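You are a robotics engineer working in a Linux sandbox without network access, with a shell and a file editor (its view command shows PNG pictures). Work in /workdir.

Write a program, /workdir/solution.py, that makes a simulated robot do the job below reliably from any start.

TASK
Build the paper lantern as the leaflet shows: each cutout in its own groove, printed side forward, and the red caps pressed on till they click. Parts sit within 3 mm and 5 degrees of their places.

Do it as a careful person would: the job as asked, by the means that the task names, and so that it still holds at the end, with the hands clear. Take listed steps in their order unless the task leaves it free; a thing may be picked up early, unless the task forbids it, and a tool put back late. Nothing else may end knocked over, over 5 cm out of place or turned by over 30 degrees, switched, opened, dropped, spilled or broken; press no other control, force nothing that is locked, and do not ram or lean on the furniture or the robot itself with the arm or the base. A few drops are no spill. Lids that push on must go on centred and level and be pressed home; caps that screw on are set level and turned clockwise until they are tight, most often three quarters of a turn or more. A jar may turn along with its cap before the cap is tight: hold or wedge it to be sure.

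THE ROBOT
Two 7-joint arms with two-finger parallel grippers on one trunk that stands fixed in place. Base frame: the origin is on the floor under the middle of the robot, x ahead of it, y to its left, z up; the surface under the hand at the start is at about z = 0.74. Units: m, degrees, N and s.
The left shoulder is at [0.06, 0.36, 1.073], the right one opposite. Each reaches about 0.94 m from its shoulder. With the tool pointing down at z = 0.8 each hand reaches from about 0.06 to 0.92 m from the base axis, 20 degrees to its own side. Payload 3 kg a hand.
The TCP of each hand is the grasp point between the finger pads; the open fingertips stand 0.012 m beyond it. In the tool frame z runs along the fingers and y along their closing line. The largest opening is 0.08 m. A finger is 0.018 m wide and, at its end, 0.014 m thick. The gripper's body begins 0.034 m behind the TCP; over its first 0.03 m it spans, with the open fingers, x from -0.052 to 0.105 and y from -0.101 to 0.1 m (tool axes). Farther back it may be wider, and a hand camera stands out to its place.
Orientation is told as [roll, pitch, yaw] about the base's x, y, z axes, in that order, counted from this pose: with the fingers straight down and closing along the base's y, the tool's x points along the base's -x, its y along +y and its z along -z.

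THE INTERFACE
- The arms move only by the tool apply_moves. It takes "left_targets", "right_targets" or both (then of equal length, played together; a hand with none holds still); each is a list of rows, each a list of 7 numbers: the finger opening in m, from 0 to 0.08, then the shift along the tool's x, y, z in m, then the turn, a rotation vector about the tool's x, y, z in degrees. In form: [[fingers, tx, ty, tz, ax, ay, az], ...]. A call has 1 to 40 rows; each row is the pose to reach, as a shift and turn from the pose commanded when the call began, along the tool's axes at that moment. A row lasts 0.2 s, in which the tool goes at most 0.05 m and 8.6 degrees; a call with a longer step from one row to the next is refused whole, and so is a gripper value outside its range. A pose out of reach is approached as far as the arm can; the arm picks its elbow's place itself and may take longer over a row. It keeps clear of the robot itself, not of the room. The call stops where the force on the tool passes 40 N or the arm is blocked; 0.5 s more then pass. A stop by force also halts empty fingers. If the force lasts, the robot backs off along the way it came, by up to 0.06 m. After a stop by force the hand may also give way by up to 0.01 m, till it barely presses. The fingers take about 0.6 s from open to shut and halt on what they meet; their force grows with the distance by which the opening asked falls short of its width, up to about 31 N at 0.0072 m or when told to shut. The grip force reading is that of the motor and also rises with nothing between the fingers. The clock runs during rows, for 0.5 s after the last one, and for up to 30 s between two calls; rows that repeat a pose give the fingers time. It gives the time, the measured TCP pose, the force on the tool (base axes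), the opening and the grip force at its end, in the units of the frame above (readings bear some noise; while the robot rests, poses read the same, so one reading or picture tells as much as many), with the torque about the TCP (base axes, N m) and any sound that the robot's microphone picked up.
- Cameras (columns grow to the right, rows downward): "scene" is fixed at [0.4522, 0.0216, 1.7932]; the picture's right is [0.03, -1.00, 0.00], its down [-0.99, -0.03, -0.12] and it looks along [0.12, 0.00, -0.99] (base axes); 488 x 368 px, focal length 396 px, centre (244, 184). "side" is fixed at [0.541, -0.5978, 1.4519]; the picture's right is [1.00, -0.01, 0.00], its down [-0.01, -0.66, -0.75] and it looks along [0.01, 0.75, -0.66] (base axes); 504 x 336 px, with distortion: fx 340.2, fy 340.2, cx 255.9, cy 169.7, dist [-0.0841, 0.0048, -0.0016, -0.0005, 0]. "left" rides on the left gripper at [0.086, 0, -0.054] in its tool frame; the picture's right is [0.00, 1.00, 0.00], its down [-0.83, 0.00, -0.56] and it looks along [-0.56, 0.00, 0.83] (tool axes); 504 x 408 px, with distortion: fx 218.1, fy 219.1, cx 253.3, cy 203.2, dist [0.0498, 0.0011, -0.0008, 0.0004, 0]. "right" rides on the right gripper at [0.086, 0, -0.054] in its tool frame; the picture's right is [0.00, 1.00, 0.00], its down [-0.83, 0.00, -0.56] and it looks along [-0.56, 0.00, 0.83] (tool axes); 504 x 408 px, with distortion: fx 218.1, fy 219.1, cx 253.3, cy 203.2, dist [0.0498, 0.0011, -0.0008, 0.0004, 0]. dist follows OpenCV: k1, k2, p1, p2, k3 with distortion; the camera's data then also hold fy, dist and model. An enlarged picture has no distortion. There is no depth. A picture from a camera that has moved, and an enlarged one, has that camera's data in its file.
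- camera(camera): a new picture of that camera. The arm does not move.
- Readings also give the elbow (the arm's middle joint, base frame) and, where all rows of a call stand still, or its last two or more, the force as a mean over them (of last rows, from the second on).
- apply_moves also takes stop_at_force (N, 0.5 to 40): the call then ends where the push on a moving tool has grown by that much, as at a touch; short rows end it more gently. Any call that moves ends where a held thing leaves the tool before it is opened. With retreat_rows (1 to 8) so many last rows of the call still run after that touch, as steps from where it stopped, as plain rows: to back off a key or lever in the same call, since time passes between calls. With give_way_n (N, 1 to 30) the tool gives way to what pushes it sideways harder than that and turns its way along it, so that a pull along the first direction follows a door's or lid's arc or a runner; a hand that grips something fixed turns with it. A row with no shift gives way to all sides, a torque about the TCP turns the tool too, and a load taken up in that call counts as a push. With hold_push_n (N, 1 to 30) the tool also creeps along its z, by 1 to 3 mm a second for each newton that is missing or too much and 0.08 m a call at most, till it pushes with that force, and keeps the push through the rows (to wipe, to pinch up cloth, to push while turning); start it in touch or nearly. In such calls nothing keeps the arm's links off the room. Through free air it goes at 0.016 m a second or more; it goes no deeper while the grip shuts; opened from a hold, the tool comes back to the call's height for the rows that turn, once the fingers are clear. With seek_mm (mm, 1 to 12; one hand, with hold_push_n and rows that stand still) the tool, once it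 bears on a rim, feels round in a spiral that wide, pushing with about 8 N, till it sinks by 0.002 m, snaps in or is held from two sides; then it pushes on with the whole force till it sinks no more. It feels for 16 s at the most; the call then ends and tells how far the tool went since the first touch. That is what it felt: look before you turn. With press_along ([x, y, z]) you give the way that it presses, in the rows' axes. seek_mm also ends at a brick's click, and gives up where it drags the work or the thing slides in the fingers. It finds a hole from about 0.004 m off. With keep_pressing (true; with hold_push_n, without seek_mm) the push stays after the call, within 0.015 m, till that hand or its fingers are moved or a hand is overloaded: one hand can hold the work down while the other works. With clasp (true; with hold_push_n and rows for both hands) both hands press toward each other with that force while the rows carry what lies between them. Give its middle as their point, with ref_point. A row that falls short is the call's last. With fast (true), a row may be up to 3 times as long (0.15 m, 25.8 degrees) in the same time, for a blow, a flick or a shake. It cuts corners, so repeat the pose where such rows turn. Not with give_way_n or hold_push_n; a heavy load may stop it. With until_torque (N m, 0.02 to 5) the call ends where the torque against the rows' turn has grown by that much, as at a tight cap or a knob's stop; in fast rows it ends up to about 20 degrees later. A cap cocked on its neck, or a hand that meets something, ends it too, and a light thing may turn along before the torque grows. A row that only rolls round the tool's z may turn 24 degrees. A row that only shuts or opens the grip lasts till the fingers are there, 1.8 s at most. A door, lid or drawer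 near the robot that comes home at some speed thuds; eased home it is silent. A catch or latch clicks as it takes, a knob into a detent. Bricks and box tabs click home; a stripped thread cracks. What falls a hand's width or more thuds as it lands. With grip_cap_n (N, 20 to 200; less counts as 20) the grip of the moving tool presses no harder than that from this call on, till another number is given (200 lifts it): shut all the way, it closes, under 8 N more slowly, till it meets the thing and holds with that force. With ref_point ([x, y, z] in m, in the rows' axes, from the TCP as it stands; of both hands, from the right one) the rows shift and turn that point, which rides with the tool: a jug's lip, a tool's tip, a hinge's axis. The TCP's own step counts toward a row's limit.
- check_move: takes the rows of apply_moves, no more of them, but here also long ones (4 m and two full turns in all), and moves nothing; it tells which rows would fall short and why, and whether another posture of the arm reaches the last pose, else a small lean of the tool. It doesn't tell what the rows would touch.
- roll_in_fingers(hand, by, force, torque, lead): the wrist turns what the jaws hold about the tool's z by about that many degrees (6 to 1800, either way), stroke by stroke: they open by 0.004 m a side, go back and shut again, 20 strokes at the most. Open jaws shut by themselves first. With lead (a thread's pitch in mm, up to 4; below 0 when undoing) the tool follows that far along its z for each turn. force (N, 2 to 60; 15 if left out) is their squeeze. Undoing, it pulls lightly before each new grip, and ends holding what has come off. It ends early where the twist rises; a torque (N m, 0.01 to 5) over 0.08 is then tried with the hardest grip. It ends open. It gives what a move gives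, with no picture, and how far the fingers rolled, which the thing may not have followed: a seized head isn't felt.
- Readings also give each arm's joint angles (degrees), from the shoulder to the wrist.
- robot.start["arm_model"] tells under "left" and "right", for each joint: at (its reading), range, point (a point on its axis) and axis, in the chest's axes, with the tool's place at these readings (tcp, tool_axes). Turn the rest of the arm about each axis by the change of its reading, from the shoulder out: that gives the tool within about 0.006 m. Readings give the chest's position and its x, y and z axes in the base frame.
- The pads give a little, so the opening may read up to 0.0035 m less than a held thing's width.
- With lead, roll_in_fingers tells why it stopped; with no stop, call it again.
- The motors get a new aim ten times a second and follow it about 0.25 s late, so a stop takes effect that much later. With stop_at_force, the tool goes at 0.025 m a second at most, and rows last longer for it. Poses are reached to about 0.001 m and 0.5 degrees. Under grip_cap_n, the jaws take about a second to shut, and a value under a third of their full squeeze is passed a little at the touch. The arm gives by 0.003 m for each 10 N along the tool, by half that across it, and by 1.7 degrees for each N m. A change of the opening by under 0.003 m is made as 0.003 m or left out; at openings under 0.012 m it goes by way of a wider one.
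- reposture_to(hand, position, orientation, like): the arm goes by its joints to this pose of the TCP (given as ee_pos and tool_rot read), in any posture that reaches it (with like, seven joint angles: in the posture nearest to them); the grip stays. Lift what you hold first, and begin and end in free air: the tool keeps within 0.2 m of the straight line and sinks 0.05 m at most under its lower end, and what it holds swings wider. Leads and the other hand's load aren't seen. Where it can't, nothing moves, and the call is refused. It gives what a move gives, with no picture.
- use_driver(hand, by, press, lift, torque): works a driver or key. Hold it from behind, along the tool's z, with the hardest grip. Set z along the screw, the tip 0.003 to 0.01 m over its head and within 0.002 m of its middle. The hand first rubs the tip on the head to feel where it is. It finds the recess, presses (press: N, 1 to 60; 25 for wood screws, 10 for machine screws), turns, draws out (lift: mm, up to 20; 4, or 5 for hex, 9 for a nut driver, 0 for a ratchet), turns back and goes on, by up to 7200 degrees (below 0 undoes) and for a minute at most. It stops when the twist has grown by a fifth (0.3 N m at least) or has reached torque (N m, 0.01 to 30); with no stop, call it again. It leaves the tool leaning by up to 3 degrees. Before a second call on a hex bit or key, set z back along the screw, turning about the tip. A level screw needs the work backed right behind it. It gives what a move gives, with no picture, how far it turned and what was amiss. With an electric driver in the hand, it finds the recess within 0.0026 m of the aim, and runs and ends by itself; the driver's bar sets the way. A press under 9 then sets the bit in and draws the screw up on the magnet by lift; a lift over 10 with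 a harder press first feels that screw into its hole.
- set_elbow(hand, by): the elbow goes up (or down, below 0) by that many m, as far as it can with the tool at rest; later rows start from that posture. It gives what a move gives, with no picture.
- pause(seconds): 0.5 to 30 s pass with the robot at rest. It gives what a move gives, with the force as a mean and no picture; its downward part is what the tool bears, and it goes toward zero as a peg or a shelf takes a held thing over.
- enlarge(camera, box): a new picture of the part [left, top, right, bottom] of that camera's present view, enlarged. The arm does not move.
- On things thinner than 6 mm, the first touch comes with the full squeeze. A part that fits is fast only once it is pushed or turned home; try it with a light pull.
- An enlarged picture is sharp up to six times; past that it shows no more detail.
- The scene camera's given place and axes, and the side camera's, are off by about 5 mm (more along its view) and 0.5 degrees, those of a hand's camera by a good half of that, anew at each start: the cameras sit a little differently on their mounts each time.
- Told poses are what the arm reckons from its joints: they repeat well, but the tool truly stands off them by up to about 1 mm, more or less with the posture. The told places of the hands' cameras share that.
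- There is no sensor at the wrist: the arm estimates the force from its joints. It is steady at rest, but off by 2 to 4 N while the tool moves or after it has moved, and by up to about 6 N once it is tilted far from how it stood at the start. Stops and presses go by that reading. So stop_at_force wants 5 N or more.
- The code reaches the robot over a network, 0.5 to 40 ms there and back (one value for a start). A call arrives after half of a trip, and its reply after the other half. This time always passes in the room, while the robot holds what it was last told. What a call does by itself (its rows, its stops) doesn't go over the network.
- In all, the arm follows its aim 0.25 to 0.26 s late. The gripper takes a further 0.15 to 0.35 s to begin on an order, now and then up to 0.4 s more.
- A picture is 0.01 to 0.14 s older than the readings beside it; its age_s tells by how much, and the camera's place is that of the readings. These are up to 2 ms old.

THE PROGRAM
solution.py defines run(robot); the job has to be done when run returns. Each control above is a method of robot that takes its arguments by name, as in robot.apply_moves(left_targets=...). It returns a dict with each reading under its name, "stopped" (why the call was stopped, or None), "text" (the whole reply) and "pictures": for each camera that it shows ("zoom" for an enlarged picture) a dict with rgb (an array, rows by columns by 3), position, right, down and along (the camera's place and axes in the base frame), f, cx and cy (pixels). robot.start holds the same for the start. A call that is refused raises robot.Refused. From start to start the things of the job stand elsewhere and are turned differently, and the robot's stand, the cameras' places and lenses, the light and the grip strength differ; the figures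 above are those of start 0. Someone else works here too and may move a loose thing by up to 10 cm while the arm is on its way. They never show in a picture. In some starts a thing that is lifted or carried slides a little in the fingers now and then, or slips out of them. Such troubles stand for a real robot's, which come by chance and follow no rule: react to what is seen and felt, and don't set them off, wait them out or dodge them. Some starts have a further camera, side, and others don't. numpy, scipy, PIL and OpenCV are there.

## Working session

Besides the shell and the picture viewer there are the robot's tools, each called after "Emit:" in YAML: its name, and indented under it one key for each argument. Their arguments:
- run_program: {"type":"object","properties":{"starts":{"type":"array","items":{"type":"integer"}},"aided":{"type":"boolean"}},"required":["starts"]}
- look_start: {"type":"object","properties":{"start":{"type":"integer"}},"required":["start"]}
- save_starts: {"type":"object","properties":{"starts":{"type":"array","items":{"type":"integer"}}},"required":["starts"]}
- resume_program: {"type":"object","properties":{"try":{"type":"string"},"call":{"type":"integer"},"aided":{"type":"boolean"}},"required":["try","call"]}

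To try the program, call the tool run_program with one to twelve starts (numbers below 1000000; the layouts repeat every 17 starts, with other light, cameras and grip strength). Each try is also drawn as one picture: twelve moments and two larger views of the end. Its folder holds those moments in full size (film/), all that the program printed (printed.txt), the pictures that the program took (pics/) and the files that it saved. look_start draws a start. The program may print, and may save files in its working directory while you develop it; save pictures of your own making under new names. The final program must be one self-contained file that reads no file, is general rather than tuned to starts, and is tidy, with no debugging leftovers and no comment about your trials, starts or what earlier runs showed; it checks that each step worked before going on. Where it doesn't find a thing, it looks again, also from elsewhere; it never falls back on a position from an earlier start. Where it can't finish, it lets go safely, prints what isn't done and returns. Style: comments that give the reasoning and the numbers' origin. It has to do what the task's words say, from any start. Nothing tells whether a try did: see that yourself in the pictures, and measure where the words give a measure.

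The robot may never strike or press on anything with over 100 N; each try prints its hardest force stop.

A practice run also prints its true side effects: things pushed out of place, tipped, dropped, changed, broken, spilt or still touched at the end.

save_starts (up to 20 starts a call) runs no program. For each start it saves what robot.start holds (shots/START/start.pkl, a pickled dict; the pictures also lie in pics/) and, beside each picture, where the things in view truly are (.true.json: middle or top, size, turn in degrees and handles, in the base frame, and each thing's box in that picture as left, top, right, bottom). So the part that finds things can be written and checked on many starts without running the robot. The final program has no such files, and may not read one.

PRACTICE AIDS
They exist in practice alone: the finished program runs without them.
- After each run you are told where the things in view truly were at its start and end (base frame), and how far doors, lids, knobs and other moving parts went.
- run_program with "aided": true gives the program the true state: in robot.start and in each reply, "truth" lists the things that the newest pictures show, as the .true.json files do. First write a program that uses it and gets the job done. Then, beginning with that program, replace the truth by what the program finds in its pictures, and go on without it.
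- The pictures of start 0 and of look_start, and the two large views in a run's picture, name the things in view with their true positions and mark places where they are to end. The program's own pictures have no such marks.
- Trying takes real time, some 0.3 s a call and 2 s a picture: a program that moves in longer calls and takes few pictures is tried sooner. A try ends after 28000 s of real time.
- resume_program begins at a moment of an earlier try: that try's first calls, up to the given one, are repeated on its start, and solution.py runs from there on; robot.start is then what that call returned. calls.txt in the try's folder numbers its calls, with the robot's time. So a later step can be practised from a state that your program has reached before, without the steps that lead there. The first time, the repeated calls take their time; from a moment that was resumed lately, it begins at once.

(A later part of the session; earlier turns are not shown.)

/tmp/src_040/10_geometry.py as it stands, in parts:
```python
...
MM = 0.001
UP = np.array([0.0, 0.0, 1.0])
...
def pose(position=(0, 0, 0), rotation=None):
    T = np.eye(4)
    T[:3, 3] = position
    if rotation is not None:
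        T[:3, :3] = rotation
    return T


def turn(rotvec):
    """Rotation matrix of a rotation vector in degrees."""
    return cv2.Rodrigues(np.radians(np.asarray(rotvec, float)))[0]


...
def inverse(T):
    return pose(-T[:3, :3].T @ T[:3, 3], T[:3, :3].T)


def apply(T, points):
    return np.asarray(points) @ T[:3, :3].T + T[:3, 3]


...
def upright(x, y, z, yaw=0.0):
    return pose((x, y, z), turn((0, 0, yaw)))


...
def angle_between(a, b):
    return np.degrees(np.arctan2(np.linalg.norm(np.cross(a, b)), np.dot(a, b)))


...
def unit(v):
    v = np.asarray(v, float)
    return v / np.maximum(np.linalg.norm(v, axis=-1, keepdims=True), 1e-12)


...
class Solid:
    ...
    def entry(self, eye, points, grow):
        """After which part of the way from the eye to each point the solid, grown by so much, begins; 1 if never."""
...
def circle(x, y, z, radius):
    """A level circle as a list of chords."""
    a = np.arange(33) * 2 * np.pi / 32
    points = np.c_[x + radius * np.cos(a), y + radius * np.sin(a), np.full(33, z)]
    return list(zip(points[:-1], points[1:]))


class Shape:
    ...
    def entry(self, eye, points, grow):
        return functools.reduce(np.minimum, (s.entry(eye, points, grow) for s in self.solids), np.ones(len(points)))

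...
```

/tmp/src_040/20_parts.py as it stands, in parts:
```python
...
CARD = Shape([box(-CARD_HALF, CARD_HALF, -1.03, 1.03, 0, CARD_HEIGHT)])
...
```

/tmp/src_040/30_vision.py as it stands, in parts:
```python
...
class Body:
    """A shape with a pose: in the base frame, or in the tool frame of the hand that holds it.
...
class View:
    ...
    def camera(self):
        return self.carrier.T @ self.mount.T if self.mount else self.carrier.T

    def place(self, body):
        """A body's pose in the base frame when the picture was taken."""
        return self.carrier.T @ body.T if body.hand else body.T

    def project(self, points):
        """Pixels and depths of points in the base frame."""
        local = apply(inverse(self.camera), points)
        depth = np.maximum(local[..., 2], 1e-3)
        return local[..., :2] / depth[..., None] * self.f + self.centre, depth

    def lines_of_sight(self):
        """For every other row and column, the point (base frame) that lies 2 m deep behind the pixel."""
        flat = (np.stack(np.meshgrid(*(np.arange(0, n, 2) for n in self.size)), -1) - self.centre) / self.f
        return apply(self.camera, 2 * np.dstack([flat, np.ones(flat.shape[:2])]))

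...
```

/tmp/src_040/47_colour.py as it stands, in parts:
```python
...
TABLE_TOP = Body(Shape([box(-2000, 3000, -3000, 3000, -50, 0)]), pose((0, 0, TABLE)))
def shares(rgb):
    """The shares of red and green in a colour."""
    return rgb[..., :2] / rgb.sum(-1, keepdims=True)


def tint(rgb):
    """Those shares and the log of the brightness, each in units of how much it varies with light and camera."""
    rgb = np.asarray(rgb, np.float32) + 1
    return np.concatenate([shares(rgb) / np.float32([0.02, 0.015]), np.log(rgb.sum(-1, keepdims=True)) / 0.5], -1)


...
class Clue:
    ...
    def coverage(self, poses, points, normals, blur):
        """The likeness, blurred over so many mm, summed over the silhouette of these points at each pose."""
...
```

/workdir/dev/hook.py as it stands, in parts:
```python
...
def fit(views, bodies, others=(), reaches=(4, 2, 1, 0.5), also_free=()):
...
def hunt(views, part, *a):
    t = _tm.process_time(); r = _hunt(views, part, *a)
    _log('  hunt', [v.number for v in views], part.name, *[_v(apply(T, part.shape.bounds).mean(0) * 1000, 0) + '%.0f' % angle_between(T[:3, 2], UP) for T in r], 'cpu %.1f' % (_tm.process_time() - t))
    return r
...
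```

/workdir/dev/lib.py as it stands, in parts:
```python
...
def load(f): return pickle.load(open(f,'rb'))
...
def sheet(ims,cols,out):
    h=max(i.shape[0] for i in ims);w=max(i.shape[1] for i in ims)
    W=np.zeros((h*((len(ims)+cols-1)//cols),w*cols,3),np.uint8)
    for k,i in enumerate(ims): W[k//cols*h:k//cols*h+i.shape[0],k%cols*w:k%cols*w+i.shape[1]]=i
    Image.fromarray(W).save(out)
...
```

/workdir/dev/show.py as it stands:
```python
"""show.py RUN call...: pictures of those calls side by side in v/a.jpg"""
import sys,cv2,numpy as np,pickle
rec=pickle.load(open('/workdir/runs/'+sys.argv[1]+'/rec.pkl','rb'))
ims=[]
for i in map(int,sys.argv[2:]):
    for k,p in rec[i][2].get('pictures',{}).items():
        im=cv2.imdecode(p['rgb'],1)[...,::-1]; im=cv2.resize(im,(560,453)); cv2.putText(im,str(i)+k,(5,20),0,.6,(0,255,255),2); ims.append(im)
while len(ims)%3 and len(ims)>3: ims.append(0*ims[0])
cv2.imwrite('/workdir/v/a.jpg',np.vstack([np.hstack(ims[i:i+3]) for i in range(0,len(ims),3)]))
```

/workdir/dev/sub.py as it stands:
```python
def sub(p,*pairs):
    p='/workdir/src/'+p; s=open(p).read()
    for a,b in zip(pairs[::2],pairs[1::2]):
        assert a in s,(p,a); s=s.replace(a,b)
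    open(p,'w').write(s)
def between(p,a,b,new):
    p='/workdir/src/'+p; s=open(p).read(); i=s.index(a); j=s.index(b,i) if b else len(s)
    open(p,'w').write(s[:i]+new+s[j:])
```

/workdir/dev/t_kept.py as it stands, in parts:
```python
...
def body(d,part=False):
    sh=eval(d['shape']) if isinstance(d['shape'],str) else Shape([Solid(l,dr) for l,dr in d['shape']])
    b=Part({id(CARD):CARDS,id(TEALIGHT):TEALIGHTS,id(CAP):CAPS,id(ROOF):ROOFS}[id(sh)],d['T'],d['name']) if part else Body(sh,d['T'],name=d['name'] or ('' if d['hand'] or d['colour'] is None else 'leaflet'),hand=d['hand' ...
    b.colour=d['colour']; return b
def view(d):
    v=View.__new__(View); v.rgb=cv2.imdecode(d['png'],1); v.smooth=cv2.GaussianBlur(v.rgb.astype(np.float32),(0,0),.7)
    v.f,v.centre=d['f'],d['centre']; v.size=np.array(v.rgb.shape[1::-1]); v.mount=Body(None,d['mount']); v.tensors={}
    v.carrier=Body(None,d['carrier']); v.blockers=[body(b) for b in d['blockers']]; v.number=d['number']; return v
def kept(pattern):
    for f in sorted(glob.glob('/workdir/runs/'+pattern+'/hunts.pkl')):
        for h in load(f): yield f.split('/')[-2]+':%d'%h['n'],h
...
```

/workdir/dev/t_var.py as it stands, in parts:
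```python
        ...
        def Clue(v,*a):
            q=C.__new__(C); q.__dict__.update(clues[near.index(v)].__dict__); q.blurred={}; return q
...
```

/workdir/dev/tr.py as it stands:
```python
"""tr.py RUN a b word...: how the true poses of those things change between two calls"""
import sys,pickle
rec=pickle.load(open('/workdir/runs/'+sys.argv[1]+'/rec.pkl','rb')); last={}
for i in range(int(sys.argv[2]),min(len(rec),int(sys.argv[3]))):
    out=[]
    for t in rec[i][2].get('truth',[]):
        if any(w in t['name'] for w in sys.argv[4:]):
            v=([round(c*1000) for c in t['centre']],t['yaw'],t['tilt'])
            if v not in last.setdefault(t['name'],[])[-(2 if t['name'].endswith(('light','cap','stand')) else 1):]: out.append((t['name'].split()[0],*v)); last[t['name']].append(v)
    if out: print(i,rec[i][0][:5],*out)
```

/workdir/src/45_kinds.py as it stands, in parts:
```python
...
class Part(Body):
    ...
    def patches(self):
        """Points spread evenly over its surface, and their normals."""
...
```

```bash
cd /workdir && awk '$1>=486 && $1<=560' runs/042_start4/log.txt | grep -E "hunt|TROUBLE|plan|find_again|seated|take|set_in|heard|examine|stopped|set_down|way_out|show|corners|close_on" | cut -c1-170; awk '$1>=488 && $1<=520' runs/042_start4/log.txt | grep -E "fit.*gate" | sort -k1,1n -s | awk '{k=$1; match($0,/[01]\.[0-9][0-9]\//); s=substr($0,RSTART,4); if(s>b[k]){b[k]=s;l[k]=$0}} END{for(k in l)print l[k]}' | sort -n | cut -c1-170; python dev/tr.py 042_start4 486 560 gate 'lantern frame' | head; echo; python dev/tr.py 042_start5 260 330 mountain 'lantern frame' | head -8
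```

```text
486 899.8 set_in right 
489 903.0 TROUBLE the gate slipped out of the fingers
489 903.0 find_again gate 
493 906.6 seated gate False cpu 0.4
503 923.0   hunt [495, 499, 503] gate [638 98 859]128 [565 74 907]96 [645 103 964]65 cpu 4.1
513 945.3   hunt [505, 509, 513] gate [652 85 830]143 [637 55 993]43 [650 8 923]34 cpu 5.0
520 963.5   hunt [515, 518, 520] gate [637 73 915]106 [667 124 1002]45 [668 111 802]75 cpu 5.2
529 985.9   hunt [523, 526, 529] gate [627 -81 975]134 [615 -11 802]90 [644 139 906]89 cpu 4.5
535 1000.4   hunt [531, 533, 535] gate [601 37 834]61 [644 -8 932]118 [563 -80 908]118 cpu 5.1
542 1019.0   hunt [537, 540, 542] gate [643 97 863]70 [659 137 958]62 [585 42 948]23 cpu 4.5
547 1033.8   hunt [523, 526, 529, 544, 547] gate [618 -91 993]44 [616 -5 786]92 [614 197 958]67 cpu 7.5
553 1052.4   hunt [549, 551, 553] gate [624 29 804]85 [650 -39 921]77 [571 21 884]52 cpu 5.3
560 1071.2   hunt [523, 526, 529, 544, 547, 557, 560] gate [615 -6 785]91 [653 108 873]87 [681 162 789]90 cpu 9.9
493 906.6   fit [492] gate 0.50/117 moved [1.1 -0.1 -0.2][0.0 0.0 0.4] at [606.9 92.3 761.2] -110.9 tilt 0.2
503 923.0   fit [495, 499, 503] gate 0.59/49 moved [1.8 -1.0 5.2][6.9 -5.1 -0.5] at [783.0 -150.0 758.1] -90.2 tilt 8.6
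513 945.3   fit [505, 509, 513] gate 0.40/471 moved [1.6 1.2 -0.2][-0.3 0.1 -1.1] at [677.1 106.4 892.7] -94.5 tilt 127.8
520 963.5   fit [515, 518, 520] gate 0.39/406 moved [2.2 -1.2 -0.9][0.5 0.1 -0.0] at [640.6 123.4 932.0] -172.2 tilt 105.5
486 apply ('lantern', [677, 64, 815], -112.0, 0) ('gate', [785, -150, 964], -90.0, 0)
487 apply ('gate', [634, 74, 886], -117.0, 36)

260 enlar ('lantern', [593, 18, 815], 161.0, 0) ('mountain', [598, 31, 926], 161.0, 1)
262 apply ('mountain', [598, 31, 924], 161.0, 1)
263 apply ('mountain', [598, 35, 923], 162.0, 3)
266 apply ('mountain', [586, 37, 1003], 177.0, 20)
267 repos ('mountain', [359, -417, 1071], -179.0, 8)
268 apply ('mountain', [356, -415, 1071], -179.0, 13)
270 enlar ('mountain', [356, -415, 1071], -179.0, 14)
271 apply ('mountain', [355, -415, 1071], -179.0, 15)
```

```bash
cd /workdir && python dev/show.py 042_start4 495 499 503; cat src/47_colour.py
```

```text
# ----------------------------------------------------------------------------------------------
# Finding a part by its colour, however it lies
# ----------------------------------------------------------------------------------------------

TABLE_TOP = Body(Shape([box(-2000, 3000, -3000, 3000, -50, 0)]), pose((0, 0, TABLE)))


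def shares(rgb):
    """The shares of red and green in a colour."""
    return rgb[..., :2] / rgb.sum(-1, keepdims=True)


def tint(rgb):
    """Those shares and the log of the brightness, each in units of how much it varies with light and camera."""
    rgb = np.asarray(rgb, np.float32) + 1
    return np.concatenate([shares(rgb) / np.float32([0.02, 0.015]), np.log(rgb.sum(-1, keepdims=True)) / 0.5], -1)


def colour_in(view, body, others=()):
    """The colour of most of a body's pixels. Seen from above that is its top, which mirrors the table least."""
    ends = view.lines_of_sight().reshape(-1, 3)
    shown = view.visible(ends, others) & ~view.visible(ends, [body], -0.5 * MM)
    return np.median(view.smooth[::2, ::2].reshape(-1, 3)[shown], 0)


class Clue:
    """Where a picture (at half its size) has a part's colour rather than that of the known body that
    belongs there: 1 if so, 0 where it can't tell, else only -0.3, so that thin bars survive blurring.
    Only lines of sight that pass through a ball (middle, radius) can speak for the part."""

    def __init__(self, view, colour, bodies, ball):
        self.view, self.blurred = view, {}
        ends = view.lines_of_sight()
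        size, ends = ends.shape[:2], ends.reshape(-1, 3)
        depths = {}
        for body in [TABLE_TOP, *bodies, *view.blockers]:
            into = inverse(view.place(body))
            way = body.shape.entry(apply(into, view.camera[:3, 3]), apply(into, ends), 0.5 * MM)
            depths[body] = 2 * way.reshape(size)
        solid = [body for body in depths if body.shape is not CARD]
        self.depth = np.min([depths[body] for body in solid], 0)
        seen, own = tint(view.smooth[::2, ::2]), tint(colour)
        away = np.linalg.norm(seen - own, axis=2)
        # Strong colours vary more. Where the known body looks like the part, the picture tells nothing.
        usual = 2 * (3 + 0.25 * np.linalg.norm((own - tint((1, 1, 1)))[:2])) - away
        telling = np.ones(size)
        # The table also shows in the space that is kept clear round the leaflet.
        kept_clear = np.any([depths[body] <= self.depth for body in solid if body.name == "leaflet"], 0)
        for body, depth in depths.items():
            shows = (depth <= self.depth) & (depth < 2)
            if not shows.any():
                continue
            near = ndimage.binary_dilation(shows | kept_clear & (body is TABLE_TOP), iterations=2)
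            typical = np.median(seen[shows], 0) if body.colour is None else tint(body.colour)
            unusual = np.linalg.norm(seen - typical, axis=2)
            if body.shape is CARD:    # it may hide the part, or show it through its window
                telling[near & (unusual < away + 2)] = 0
            else:
                usual[near] = np.minimum(usual, unusual)[near]
                telling[near] = np.clip(telling[near], 0, max(0, np.linalg.norm(typical - own) / 2 - 0.3))
        eye = view.camera[:3, 3]
        through = np.linalg.norm(np.cross(unit(ends - eye), ball[0] - eye), axis=1).reshape(size) < ball[1]
        self.likeness = (np.clip((usual - away) / 2, -0.3, through) * telling).astype(np.float32)

    def coverage(self, poses, points, normals, blur):
        """The likeness, blurred over so many mm, summed over the silhouette of these points at each pose."""
        view = self.view
        local = (inverse(view.camera) @ poses)[:, :3].astype(np.float32)
        x, y, z = placed = np.moveaxis(local[..., :3] @ points.T + local[..., 3:], 1, 0)
        facing = -np.sum(placed * np.moveaxis(local[..., :3] @ normals.T, 1, 0), 0)
        z = np.maximum(z, 0.01)
        sigma = np.clip(round(blur * MM * view.f / np.median(z[:, 0])) / 2, 0.3, 30)
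        if (sigma, blur) not in self.blurred:
            softened = cv2.GaussianBlur(self.likeness, (0, 0), sigma)
            self.blurred[sigma, blur] = np.dstack([softened, self.depth + (4 + blur) * MM]).astype(np.float32)
        column, row = ((v / z * view.f + float(c)) / 2 for v, c in zip((x, y), view.centre))
        likeness, limit = cv2.split(cv2.remap(self.blurred[sigma, blur], column, row, cv2.INTER_LINEAR))
        # A patch's area in the picture; held in check close to the camera, where few points would count for all.
        return np.mean(likeness * (z < limit) * np.maximum(facing, 0) / np.maximum(z, 0.2) ** 3, 1)

    def guesses(self, points, count, rng):
        """Random poses with one of these points behind a pixel of the colour, mostly low over what is known there."""
        weight = np.maximum(cv2.blur(self.likeness, (2, 2)), 0).ravel().astype(float) ** 3 + 1e-9
        row, column = np.unravel_index(rng.choice(len(weight), count, p=weight / weight.sum()), self.likeness.shape)
        rays = np.c_[(2 * np.c_[column, row] - self.view.centre) / self.view.f, np.ones(count)]
        depth = self.depth[row, column] - np.ptp(points, axis=0).max() * rng.random(count) ** 2
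        poses = turns_about(Rotation.random(count, rng), np.zeros(3))
        poses[:, :3, 3] = apply(self.view.camera, rays * depth[:, None])
        poses[:, :3, 3] -= np.einsum("nij,nj->ni", poses[:, :3, :3], rng.choice(points, count))
        return poses


def hunt(views, part, bodies, spot, reach, likely):
    """The poses, within reach of a spot, at which a part best explains its colour in the views:
    best first and one for each place.

    Many guesses each keep the best of 16 random changes, in ever smaller steps and ever sharper pictures."""
    points, normals = np.float32(part.patches())
    middle, size = part.shape.bounds.mean(0), np.ptp(points, axis=0).max()
    place = max(size / 2, 0.03)
    clues, rng = [Clue(view, part.colour, bodies, (spot, reach + size / 2)) for view in views], np.random.default_rng(0)
    angles = list(itertools.product(range(0, 360, 45), (0, 180)))
    flips = turns_about(Rotation.from_euler("yz", angles, degrees=True), middle)

    def merit(poses, fineness):
        some = rng.permutation(len(points))[:16 * fineness]
        beyond = np.linalg.norm(poses[:, :3, :3] @ middle + poses[:, :3, 3] - spot, axis=1) > reach
        blur = size / MM / fineness / 2
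        return sum(clue.coverage(poses, points[some], normals[some], blur) for clue in clues) - 1e3 * beyond

    def best_of(poses, fineness, count):
        """No place gets more than a third of them, so that a patch of like colour can't take all."""
        poses = poses[np.argsort(-merit(poses, fineness))][:20 * count]
        centres = poses[:, :3, :3] @ middle + poses[:, :3, 3]
        better_nearby = [np.sum(np.linalg.norm(centres[:i] - c, axis=1) < place) for i, c in enumerate(centres)]
        return poses[np.less(better_nearby, count / 3)][:count]

    best = np.vstack([clue.guesses(points, 2000, rng) for clue in clues])
    for fineness, count, flipped in ((8, 240, 0), (16, 90, 6), (16, 45, 4), (32, 30, 2), (64, 12, 0), (128, 6, 0)):
        best = best_of(best, fineness, count)
        # The place is often right before the turn is, so the best ones also go on turned over and round.
        best = np.vstack([best, *(T @ flips[1:] for T in best[:flipped]), np.reshape(likely, (-1, 4, 4))])
        for _ in range(12):
            steps = rng.normal(size=(16 * len(best), 6)) * rng.random((16 * len(best), 1)) / fineness
            steps[::16] = 0
            changes = turns_about(Rotation.from_rotvec(3 * steps[:, 3:]), rng.choice(points, len(steps)))
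            changes[:, :3, 3] += size * steps[:, :3]
            tries = np.repeat(best, 16, axis=0) @ changes
            best = tries[16 * np.arange(len(best)) + merit(tries, fineness).reshape(-1, 16).argmax(1)]
    return best_of(best, 128, 3)
```

View /workdir/v/a.jpg

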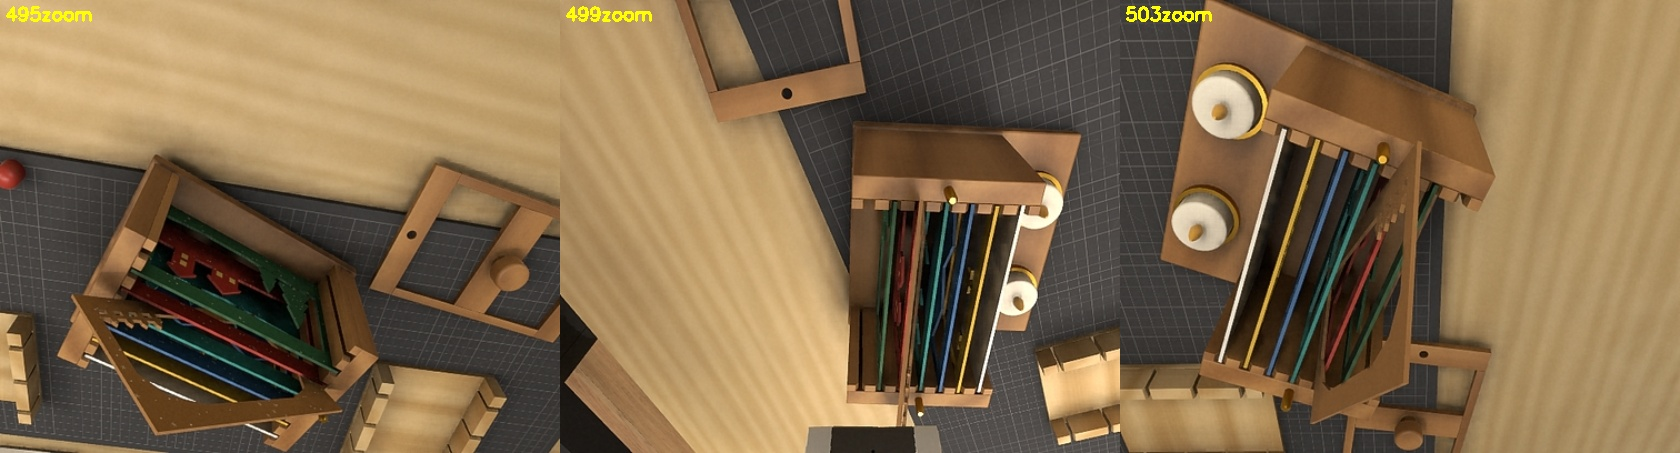

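```bash
cd /workdir && cat dev/t_hunt3.py; cat dev/t_pin3.py | head -50; cat dev/lib.py | head -20
```

```text
"""wide hunts with the present code: distance of the best three from where the part was in the end. args: half, names"""
exec(open('/workdir/dev/t_kept.py').read())
runs=sorted({os.path.dirname(f).split('/')[-1] for f in glob.glob('/workdir/runs/*/hunts.pkl')})
REF={'034_start112':(.556,-.026,.759)}
jobs=[]
for run in runs:
    H=[h for n,h in kept(run)]; seen=[]
    for i,h in enumerate(H):
        if len(h['args'])!=3 or h['args'][1]<.16 or i+1>=len(H): continue
        if sys.argv[2:] and h['part']['name'] not in sys.argv[2:]: continue
        sh=eval(h['part']['shape']); ref=apply(H[i+1]['args'][2][0],sh.bounds.mean(0))
        later=[g for g in H[i+1:] if g['part']['name']==h['part']['name']]
        if h['truth'] and not any(h['truth']==t for t in seen):
            ref=min((np.array(t['centre']) for t in h['truth']),key=lambda c:np.linalg.norm(c-h['args'][0])); seen.append(h['truth'])
        elif h['truth'] and h['args'][1]<.2 and any(np.linalg.norm(np.array(t['centre'])-ref)<.01 for t in h['truth']): continue
        jobs.append((run,h,np.array(REF.get(run,ref))))
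for run,h,ref in jobs[int(sys.argv[1])::2]:
    part=body(h['part'],True); V=[view(v) for v in h['views']]; B=[body(b) for b in h['bodies']]
    R=hunt(V,part,B,*h['args'])
    print('%s:%d %s r%.2f z%.0f '%(run,h['n'],part.name,h['args'][1],ref[2]*1000)+' '.join('%4.0f'%(np.linalg.norm(apply(T,part.shape.bounds.mean(0))-ref)*1000) for T in R),flush=True)
"""pin_down on kept close hunts against the truth. args: half, names"""
exec(open('/workdir/dev/t_kept.py').read())
jobs=[(n,h) for n,h in kept('*') if len(h['args'])==3 and h['args'][1]<.1 and h['part']['name'] in sys.argv[2:]]
for n,h in jobs[int(sys.argv[1])::2]:
    part=body(h['part'],True); V=[view(v) for v in h['views']]; B=[body(b) for b in h['bodies']]; likely=h['args'][2]
    bench=Bench.__new__(Bench); bench.mat=next(b for b in B if b.name=='mat'); twin=Body(part.shape,likely[0])
    ok=Finder(bench).pin_down(V,part,twin,B,likely[1:])
    t=min(h['truth'],key=lambda t:np.linalg.norm(t['centre']-twin.middle),default=None)
    print(n,int(ok),(twin.middle*1000).round(),'tilt %.0f'%angle_between(twin.T[:3,2],UP),t and ('| true tilt %s off %.0f'%(t['tilt'],1000*np.linalg.norm(t['centre']-twin.middle))),flush=True)
import glob,pickle,sys,os
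for f in sorted(glob.glob('/workdir/src/[0-9]*.py')): exec(compile(open(f).read(),f,'exec'))
from PIL import Image
np.set_printoptions(precision=2,suppress=True,linewidth=160)
def load(f): return pickle.load(open(f,'rb'))
def overlay(view,outlines,scale=2,label=''):
    im=cv2.resize(np.ascontiguousarray(view.rgb),None,fx=scale,fy=scale,interpolation=cv2.INTER_CUBIC)
    for o in outlines:
        if o.view is not view: continue
        px=o.in_picture()[0]
        if hasattr(o,'found'): r,n=o.residuals()[:2]; ok=(np.abs(r)<2.5*n)&(o.quality>.15)
        else: ok=np.ones(len(px),bool)
        for p,k in zip(px,ok): cv2.circle(im,tuple(int(v) for v in ((p+.5)*scale-.5)*16),16,(0,255,0) if k else (255,0,255),-1,cv2.LINE_AA,4)
    cv2.putText(im,label,(4,14),0,.5,(255,255,0),1)
    return im
def sheet(ims,cols,out):
    h=max(i.shape[0] for i in ims);w=max(i.shape[1] for i in ims)
    W=np.zeros((h*((len(ims)+cols-1)//cols),w*cols,3),np.uint8)
    for k,i in enumerate(ims): W[k//cols*h:k//cols*h+i.shape[0],k%cols*w:k%cols*w+i.shape[1]]=i
    Image.fromarray(W).save(out)
```

```bash
cd /workdir && cat dev/t_kept.py; cat > /tmp/g.py <<'E'
exec(open('/workdir/dev/t_kept.py').read())
H=[h for n,h in kept('042_start4') if h['part']['name']=='gate']
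h=H[0]; part=body(h['part'],True); V=[view(v) for v in h['views']]; B=[body(b) for b in h['bodies']]
print(part.colour,shares(part.colour),[(b.name,b.colour) for b in B if b.name in('frame','stand','roof')])
t=h['truth'][0]; print(t)
spot,reach,likely=h['args']
points,normals=np.float32(part.patches()); size=np.ptp(points,axis=0).max()
clues=[Clue(v,part.colour,B,(spot,reach+size/2)) for v in V]
mid=CARD.bounds.mean(0)
best=None
for s in (1,-1):
  for yaw in (t['yaw'],):
    R=turn((0,0,yaw))@turn((0,s*t['tilt'],0)); T=pose(np.array(t['centre'])-R@mid,R)
    tw=Body(CARD,T,(4,4,4,12,12,12),name='gate'); fit(V,[tw],[b for b in B if b.shape is not CARD],(12,8,4,2,1,.6))
    print(s,tw.support,tw.seen,tw.middle,[round(float(sum(c.coverage(tw.T[None],points,normals,size/MM/f/2) for c in clues)[0]),3) for f in (8,16,32,128)])
    if best is None or tw.support>best.support: best=tw
R=hunt(V,part,B,spot,reach,likely)
for T in R: print(apply(T,mid),[round(float(sum(c.coverage(T[None],points,normals,size/MM/f/2) for c in clues)[0]),3) for f in (8,16,32,128)])
ims=[]
for c,v in zip(clues,V):
    L=cv2.resize(c.likeness,tuple(v.size)); im=np.dstack([np.clip(L,0,1)*255,np.clip(L,0,1)*255,np.clip(-L*3,0,1)*128]).astype(np.uint8).copy()
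    for T,col in ((best.T,(0,255,0)),(R[0],(255,0,0))):
        for p in v.project(apply(T,points))[0]: cv2.circle(im,tuple(int(x) for x in p),1,col,-1)
    ims.append(im)
sheet(ims,3,'/workdir/v/a.jpg')
E
python /tmp/g.py
```

```text
exec(open('/workdir/dev/lib.py').read())
import time
def body(d,part=False):
    sh=eval(d['shape']) if isinstance(d['shape'],str) else Shape([Solid(l,dr) for l,dr in d['shape']])
    b=Part({id(CARD):CARDS,id(TEALIGHT):TEALIGHTS,id(CAP):CAPS,id(ROOF):ROOFS}[id(sh)],d['T'],d['name']) if part else Body(sh,d['T'],name=d['name'] or ('' if d['hand'] or d['colour'] is None else 'leaflet'),hand=d['hand'] or None)
    b.colour=d['colour']; return b
def view(d):
    v=View.__new__(View); v.rgb=cv2.imdecode(d['png'],1); v.smooth=cv2.GaussianBlur(v.rgb.astype(np.float32),(0,0),.7)
    v.f,v.centre=d['f'],d['centre']; v.size=np.array(v.rgb.shape[1::-1]); v.mount=Body(None,d['mount']); v.tensors={}
    v.carrier=Body(None,d['carrier']); v.blockers=[body(b) for b in d['blockers']]; v.number=d['number']; return v
def kept(pattern):
    for f in sorted(glob.glob('/workdir/runs/'+pattern+'/hunts.pkl')):
        for h in load(f): yield f.split('/')[-2]+':%d'%h['n'],h
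def wire(v,T,part,im,sc=1,col=(255,0,255)):
    pts=part.shape.outline(apply(inverse(T),v.camera[:3,3]),3/v.f)[0]
    for p in v.project(apply(T,pts))[0]: cv2.circle(im,tuple(int(c) for c in ((p+.5)*sc-.5)*16),10,col,-1,cv2.LINE_AA,4)
def show(views,part,T,label=''):
    out=[]
    for v in views:
        im=np.ascontiguousarray(v.rgb).copy(); wire(v,T,part,im); cv2.putText(im,label,(4,16),0,.5,(255,255,0),1); out.append(im)
    return out
[81.22 53.68 24.76] [0.51 0.34] [('frame', array([133.01,  94.36,  61.03], dtype=float32)), ('stand', array([130.4 , 104.07,  71.03], dtype=float32)), ('stand', array([104.88,  84.93,  58.71], dtype=float32)), ('roof', array([124.02,  87.72,  57.45], dtype=float32))]
{'name': 'gate cutout', 'centre': [0.634, 0.074, 0.886], 'size': [0.15, 0.002, 0.104], 'yaw': -117.0, 'tilt': 36, 'foot_top_z': [0.802, 0.97]}
1 0.5017667844522968 283 [0.64 0.07 0.89] [0.2, 0.156, 0.157, 0.172]
-1 0.5230263157894737 304 [0.64 0.07 0.88] [0.942, 1.263, 1.379, 1.444]
[0.64 0.1  0.86] [1.587, 2.202, 2.493, 2.736]
[0.56 0.07 0.91] [0.631, 1.236, 1.596, 1.861]
[0.64 0.1  0.96] [0.491, 1.018, 1.292, 1.564]
```

View /workdir/v/a.jpg

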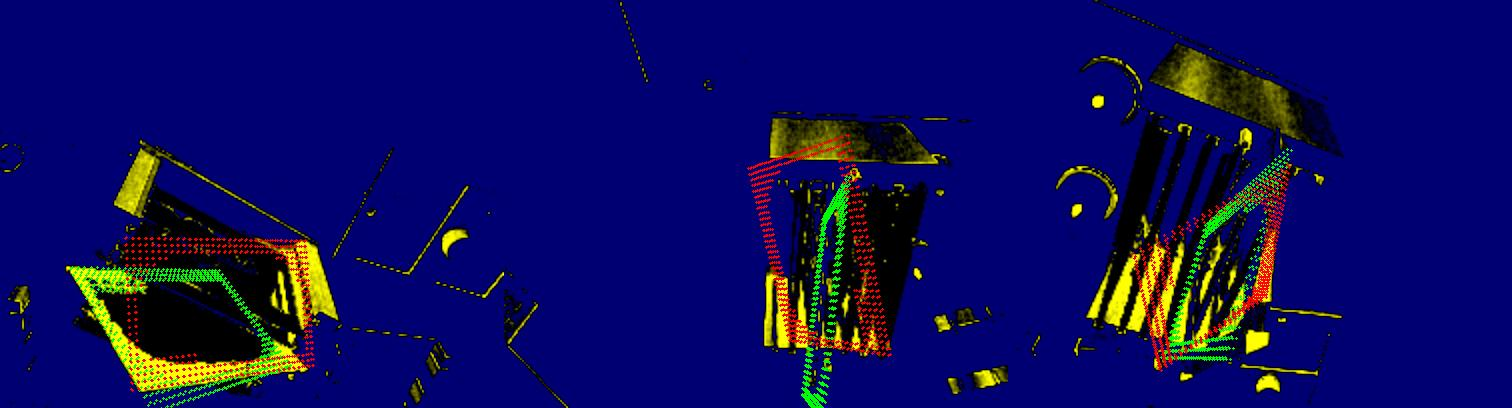

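```bash
cd /workdir && cat > /tmp/gate_all.py <<'E'
exec(open('/workdir/dev/t_kept.py').read())
# first wide hunt after each staged drop of these names, against the truth
for f in sorted(glob.glob('/workdir/runs/*/hunts.pkl')):
    run=f.split('/')[-2]; seen=[]
    for h in load(f):
        if len(h['args'])!=3 or not .16<h['args'][1]<.2 or h['part']['name'] not in sys.argv[1:] or not h['truth'] or h['truth'] in seen: continue
        seen.append(h['truth']); t=h['truth'][0]; ref=np.array(t['centre'])
        part=body(h['part'],True); V=[view(v) for v in h['views']]; B=[body(b) for b in h['bodies']]
        R=hunt(V,part,B,*h['args'])
        print('%s:%d %s z%.0f tilt %d: '%(run,h['n'],part.name,ref[2]*1000,t['tilt'])+' '.join('%4.0f/%3.0f'%(np.linalg.norm(apply(T,part.shape.bounds.mean(0))-ref)*1000,angle_between(T[:3,2],UP)) for T in R),flush=True)
E
python /tmp/gate_all.py gate > /tmp/before.txt; python - <<'E'
exec(open('/workdir/dev/sub.py').read())
sub('47_colour.py',
'''            unusual = np.linalg.norm(seen - typical, axis=2)
            if body.shape is CARD:    # it may hide the part, or show it through its window
                telling[near & (unusual < away + 2)] = 0
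            else:
                usual[near] = np.minimum(usual, unusual)[near]
                telling[near] = np.clip(telling[near], 0, max(0, np.linalg.norm(typical - own) / 2 - 0.3))
''','''            tones = [typical]
            if body.name in ("frame", "stand"):    # their upright sides are much darker and redder
                tones.append(np.median(seen[shows & (seen[..., 2] <= np.median(seen[shows, 2]))], 0))
            unusual = np.min([np.linalg.norm(seen - tone, axis=2) for tone in tones], 0)
            if body.shape is CARD:    # it may hide the part, or show it through its window
                telling[near & (unusual < away + 2)] = 0
            else:
                usual[near] = np.minimum(usual, unusual)[near]
                contrast = np.linalg.norm(tones - own, axis=1).min()
                telling[near] = np.clip(telling[near], 0, max(0, contrast / 2 - 0.3))
''')
E
python /tmp/gate_all.py gate > /tmp/after.txt; paste /tmp/before.txt <(cut -d: -f3 /tmp/after.txt)
```

```text
037_start6:373 gate z806 tilt 0:    3/  0  151/151   97/114	    2/  1  172/ 47   88/ 73
039_start14:354 gate z754 tilt 102:  184/ 70   98/ 60  144/ 61	   68/ 15   87/108   37/ 61
039_start16:341 gate z886 tilt 32:    1/ 32   79/ 88  322/  2	    0/ 32   77/129   92/ 17
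039_start3:370 gate z756 tilt 90:    7/ 94   86/117  158/ 18	    5/ 92   85/122  140/ 46
039_start9:353 gate z767 tilt 90:    2/ 89   86/119  206/ 89	    2/ 89   86/123  205/ 89
042_start2:588 gate z911 tilt 14:  256/ 13  303/ 70  204/ 86	  256/ 13  332/ 92  361/128
042_start4:503 gate z886 tilt 36:   36/128   72/ 96   84/ 65	    4/ 36   77/ 28   82/ 61
042_start5:626 gate z925 tilt 5:  239/ 80  144/ 64  271/123	  238/ 79  136/ 67  216/125
042_start7:523 gate z766 tilt 90:    2/ 88   83/117   87/ 70	    2/ 89   83/115  193/  5
```

```bash
cd /workdir && python dev/sumry.py 039_start14 | awk '$1>=340 && $1<=470' | cut -c1-150 | head -12; python dev/show.py 039_start14 350 352 354 2>&1; grep -E "hunt" runs/039_start14/log.txt | awk '$1>=350 && $1<=420' | cut -c1-150; (python /tmp/gate_all.py star village fir > /tmp/a1.txt &  python /tmp/gate_all.py roof tealight cap mountain > /tmp/a2.txt; wait); cat /tmp/a1.txt /tmp/a2.txt | awk '{split($0,a,": "); split(a[2],b,"/"); if (b[1]+0>8) print; else n++} END{print n,"good"}'
```

```text
342 520.8 DROPPED gate row 7
343 520.8    truth [('gate cutout', [0.515, 0.057, 0.754], -97.0, 102)]
442 757.4 TROUBLE the gate can't be found
354 537.9   hunt [346, 350, 354] gate [601 130 899]70 [602 32 791]60 [572 24 882]61 cpu 3.6
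361 553.8   hunt [356, 359, 361] gate [604 150 945]60 [609 94 865]80 [559 239 949]123 cpu 4.1
369 570.8   hunt [363, 365, 369] gate [599 22 792]97 [601 32 938]35 [648 86 909]106 cpu 4.5
377 589.8   hunt [371, 374, 377] gate [613 62 864]61 [596 3 931]54 [520 20 913]133 cpu 4.4
385 609.0   hunt [379, 382, 385] gate [616 177 954]131 [615 121 869]87 [553 -128 990]36 cpu 4.4
392 625.8   hunt [387, 390, 392] gate [573 165 973]58 [596 230 940]69 [662 213 969]30 cpu 4.4
398 639.1   hunt [394, 396, 398] gate [608 84 864]101 [598 18 794]78 [517 14 854]75 cpu 4.7
403 654.0   hunt [379, 382, 385, 400, 403] gate [589 187 951]62 [571 -121 1029]31 [613 -10 786]89 cpu 7.9
410 673.1   hunt [406, 408, 410] gate [557 156 946]70 [567 232 920]59 [605 96 872]90 cpu 4.9
416 687.8   hunt [412, 414, 416] gate [597 41 769]121 [590 -37 741]90 [518 58 741]101 cpu 4.5
042_start1:313 star z806 tilt 2:   75/ 90  136/ 89   80/ 47
042_start1:699 fir z903 tilt 99:  281/120  303/119  390/136
042_start5:548 village z927 tilt 5:  221/109  142/ 33  358/ 97
025_start2:75 tealight z19 tilt 0: 1007/129  974/121  925/123
025_start3:75 tealight z767 tilt 0:  160/133  166/172  126/155
025_start4:78 tealight z767 tilt 0:   12/134  123/115  120/126
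026_start12:88 tealight z767 tilt 0:  228/142  388/ 97  363/ 82
026_start12:117 tealight z767 tilt 0:   12/128   99/149   80/159
026_start12:217 roof z897 tilt 0:   21/171  129/159  133/127
026_start12:613 cap z749 tilt 90:  332/132  297/ 43  276/  4
026_start3:75 tealight z767 tilt 0:  161/129  166/169  126/158
026_start3:152 roof z882 tilt 0:   25/178  120/ 91  223/121
026_start4:95 tealight z767 tilt 0:   11/135  130/135  179/109
026_start4:141 tealight z781 tilt 0:  129/ 89  104/101  103/105
026_start6:94 tealight z759 tilt 0:   80/115  114/ 70   95/ 40
026_start6:165 tealight z759 tilt 0:   14/122  139/ 47  108/ 47
026_start6:218 roof z761 tilt 4:   26/172  157/134  117/ 48
026_start6:287 cap z750 tilt 0:  174/ 58  285/ 81  279/104
027_start0:76 roof z763 tilt 0:   21/177  128/ 27  158/156
027_start11:80 roof z763 tilt 0:   23/176  111/ 97  254/169
027_start4:80 roof z763 tilt 0:   25/176  106/145  132/139
037_start1:75 tealight z781 tilt 0:   11/129  102/ 36   86/ 83
037_start1:103 tealight z781 tilt 0:   84/112  119/ 99  106/ 11
037_start1:518 cap z758 tilt 0:  236/  0  275/ 39  248/ 91
037_start112:87 tealight z781 tilt 0:    9/136  116/ 25   87/ 49
037_start112:136 tealight z781 tilt 0:    9/106  102/ 91  165/118
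037_start117:107 tealight z767 tilt 0:  264/138  183/ 34  280/ 50
037_start117:155 tealight z781 tilt 0:  372/134  418/110  451/ 88
037_start117:405 cap z750 tilt 0:  217/ 38  222/ 27  261/ 46
037_start13:73 tealight z759 tilt 0:  155/119  238/ 86  249/116
037_start13:121 tealight z759 tilt 0:   10/105  108/ 43  188/130
037_start6:75 tealight z785 tilt 16:   13/119   37/ 97   24/  8
037_start6:126 tealight z781 tilt 0:   13/108   67/  7   60/ 91
037_start6:443 cap z750 tilt 0:  163/ 42  177/ 38  193/ 88
037_start8:73 tealight z767 tilt 0:  355/136  381/ 58  294/ 44
037_start8:761 cap z750 tilt 0:  254/ 69  265/ 59  241/ 89
038_start112:90 tealight z787 tilt 0:    9/140   89/ 55  121/ 47
038_start112:178 tealight z787 tilt 0:   11/110
038_start112:473 cap z14 tilt 158:  969/ 98  998/ 55  930/109
038_start117:79 tealight z767 tilt 0:  224/141  251/ 56  177/ 21
038_start117:207 tealight z780 tilt 91:   11/142   65/ 19   75/  7
038_start117:518 cap z750 tilt 0:  120/ 39  227/ 95  292/114
038_start117:569 cap z883 tilt 0:  353/ 75  326/109  165/  0
038_start6:89 tealight z781 tilt 0:    9/146   98/ 77   83/ 15
038_start6:117 tealight z781 tilt 0:  332/109   85/  0
038_start6:617 cap z750 tilt 0:  165/  4  161/ 67  200/ 74
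038_start8:72 tealight z767 tilt 0:  164/115  251/ 18  250/ 19
038_start8:176 tealight z781 tilt 0:  441/101   83/  0
038_start8:459 cap z750 tilt 0:  236/ 78  295/ 52  226/ 89
038_start8:549 cap z883 tilt 0:  213/ 13   91/ 69  115/163
039_start14:637 roof z762 tilt 4:   27/172  145/134  164/168
039_start14:686 cap z758 tilt 0:  145/  4  228/ 77  214/ 84
039_start14:736 cap z883 tilt 0:   63/ 57   93/ 93   49/ 57
039_start16:392 roof z843 tilt 53:   20/126  135/107  199/103
039_start16:450 cap z758 tilt 0:  166/ 44  145/ 89  157/ 84
039_start16:500 cap z883 tilt 0:  249/ 44  142/ 24  112/ 15
039_start3:451 roof z882 tilt 1:   28/175  130/ 63  241/ 25
039_start3:499 cap z758 tilt 0:  254/ 36  246/ 80  250/ 70
039_start9:493 cap z750 tilt 0:  307/  2  243/ 74  268/ 51
039_start9:525 cap z749 tilt 90:  317/ 33  277/ 76  301/ 67
041_start4:94 tealight z759 tilt 0:   10/135   78/ 17  192/ 41
041_start7:75 tealight z766 tilt 91:   15/ 96  280/  9  236/110
042_start1:81 tealight z782 tilt 0:  108/ 93  127/ 84  126/ 82
042_start1:814 roof z763 tilt 0:   31/169  111/ 41  154/ 37
042_start1:1034 cap z758 tilt 0:   65/  2  180/ 74  176/ 92
042_start1:1058 cap z758 tilt 0:   78/ 72  157/110  202/ 80
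042_start2:1014 cap z758 tilt 0:  143/ 37  179/ 45  212/153
042_start2:1287 cap z757 tilt 86:  121/  7   58/ 96  228/  0
042_start4:77 tealight z759 tilt 0:   10/118   90/ 68  233/ 82
042_start4:127 tealight z781 tilt 0:  247/ 91  245/121  252/106
042_start5:82 tealight z765 tilt 23:  286/114  281/113  287/122
042_start5:277 mountain z923 tilt 3:   63/121  279/ 18
042_start7:75 tealight z762 tilt 133:   16/138  281/  7  232/126
042_start7:626 cap z758 tilt 0:  107/ 56   91/  9   72/ 14
042_start7:680 cap z883 tilt 0:  283/ 75  186/106  250/157
28 good
```

View /workdir/v/a.jpg

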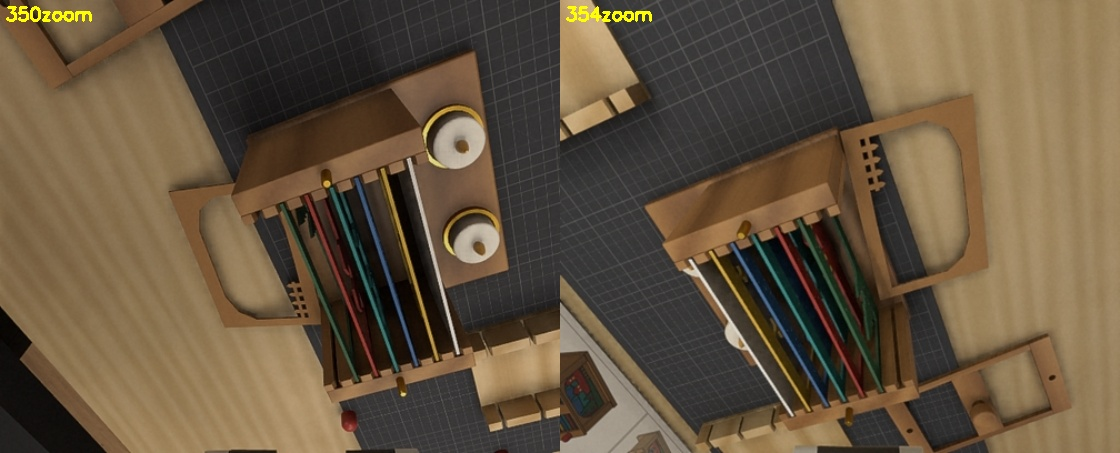

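```bash
cd /workdir && python - <<'E'
exec(open('/workdir/dev/sub.py').read())
between('47_colour.py','class Clue:','    def coverage(','''class Clue:
    """Where a picture (at half its size) has one of a part's colours rather than that of the known body that
    belongs there. Only lines of sight that pass through a ball (middle, radius) can speak for the part."""

    def __init__(self, view, colours, bodies, ball):
        self.view, self.blurred, self.depths = view, {}, {}
        ends, eye = view.lines_of_sight(), view.camera[:3, 3]
        for body in [TABLE_TOP, *bodies, *view.blockers]:
            into = inverse(view.place(body))
            way = body.shape.entry(apply(into, eye), apply(into, ends.reshape(-1, 3)), 0.5 * MM)
            self.depths[body] = 2 * way.reshape(ends.shape[:2])
        self.depth = np.min([depth for body, depth in self.depths.items() if body.shape is not CARD], 0)
        through = np.linalg.norm(np.cross(unit(ends - eye), ball[0] - eye), axis=2) < ball[1]
        self.likeness = np.float32(np.minimum(np.max([self.like(tint(c)) for c in colours], 0), through))

    def like(self, own):
        """1 where it has this tint, 0 where it can't tell, else only -0.3, so that thin bars survive blurring."""
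        seen = tint(self.view.smooth[::2, ::2])
        away = np.linalg.norm(seen - own, axis=2)
        # Strong colours vary more. Where the known body looks like the part, the picture tells nothing.
        usual = 2 * (3 + 0.25 * np.linalg.norm((own - tint((1, 1, 1)))[:2])) - away
        telling = np.ones(away.shape)
        # The table also shows in the space that is kept clear round the leaflet.
        kept_clear = np.any([depth <= self.depth for body, depth in self.depths.items() if body.name == "leaflet"], 0)
        for body, depth in self.depths.items():
            shows = (depth <= self.depth) & (depth < 2)
            if not shows.any():
                continue
            near = ndimage.binary_dilation(shows | kept_clear & (body is TABLE_TOP), iterations=2)
            tones = [np.median(seen[shows], 0) if body.colour is None else tint(body.colour)]
            if body.name in ("frame", "stand"):    # their upright sides are much darker and redder
                tones.append(np.median(seen[shows & (seen[..., 2] <= np.median(seen[shows, 2]))], 0))
            unusual = np.min([np.linalg.norm(seen - tone, axis=2) for tone in tones], 0)
            if body.shape is CARD:    # it may hide the part, or show it through its window
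                telling[near & (unusual < away + 2)] = 0
            else:
                usual[near] = np.minimum(usual, unusual)[near]
                contrast = np.linalg.norm(tones - own, axis=1).min()
                telling[near] = np.clip(telling[near], 0, max(0, contrast / 2 - 0.3))
        return np.clip((usual - away) / 2, -0.3, 1) * telling

''')
sub('47_colour.py','''    clues, rng = [Clue(view, part.colour, bodies, (spot, reach + size / 2)) for view in views], np.random.default_rng(0)
''','''    # The gate's colour was taken upright. Lying flat in the light, it looks like the frame's top.
    colours = [part.colour] + [body.colour for body in bodies if (part.name, body.name) == ("gate", "frame")]
    clues, rng = [Clue(view, colours, bodies, (spot, reach + size / 2)) for view in views], np.random.default_rng(0)
''')
E
python /tmp/gate_all.py gate > /tmp/after2.txt; paste /tmp/after.txt <(cut -d: -f3 /tmp/after2.txt)
```

```text
037_start6:373 gate z806 tilt 0:    2/  1  172/ 47   88/ 73	    3/  1   91/ 70  162/128
039_start14:354 gate z754 tilt 102:   68/ 15   87/108   37/ 61	    3/102   87/112  154/ 93
039_start16:341 gate z886 tilt 32:    0/ 32   77/129   92/ 17	    1/ 32   76/128   88/108
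039_start3:370 gate z756 tilt 90:    5/ 92   85/122  140/ 46	    2/ 93   84/122   91/ 94
039_start9:353 gate z767 tilt 90:    2/ 89   86/123  205/ 89	    1/ 88   86/117  247/ 61
042_start2:588 gate z911 tilt 14:  256/ 13  332/ 92  361/128	  265/ 83  235/ 89  383/ 61
042_start4:503 gate z886 tilt 36:    4/ 36   77/ 28   82/ 61	   27/136   60/123   89/144
042_start5:626 gate z925 tilt 5:  238/ 79  136/ 67  216/125	  238/111  159/ 96  228/120
042_start7:523 gate z766 tilt 90:    2/ 89   83/115  193/  5	    2/ 88   74/ 90   96/ 59
```

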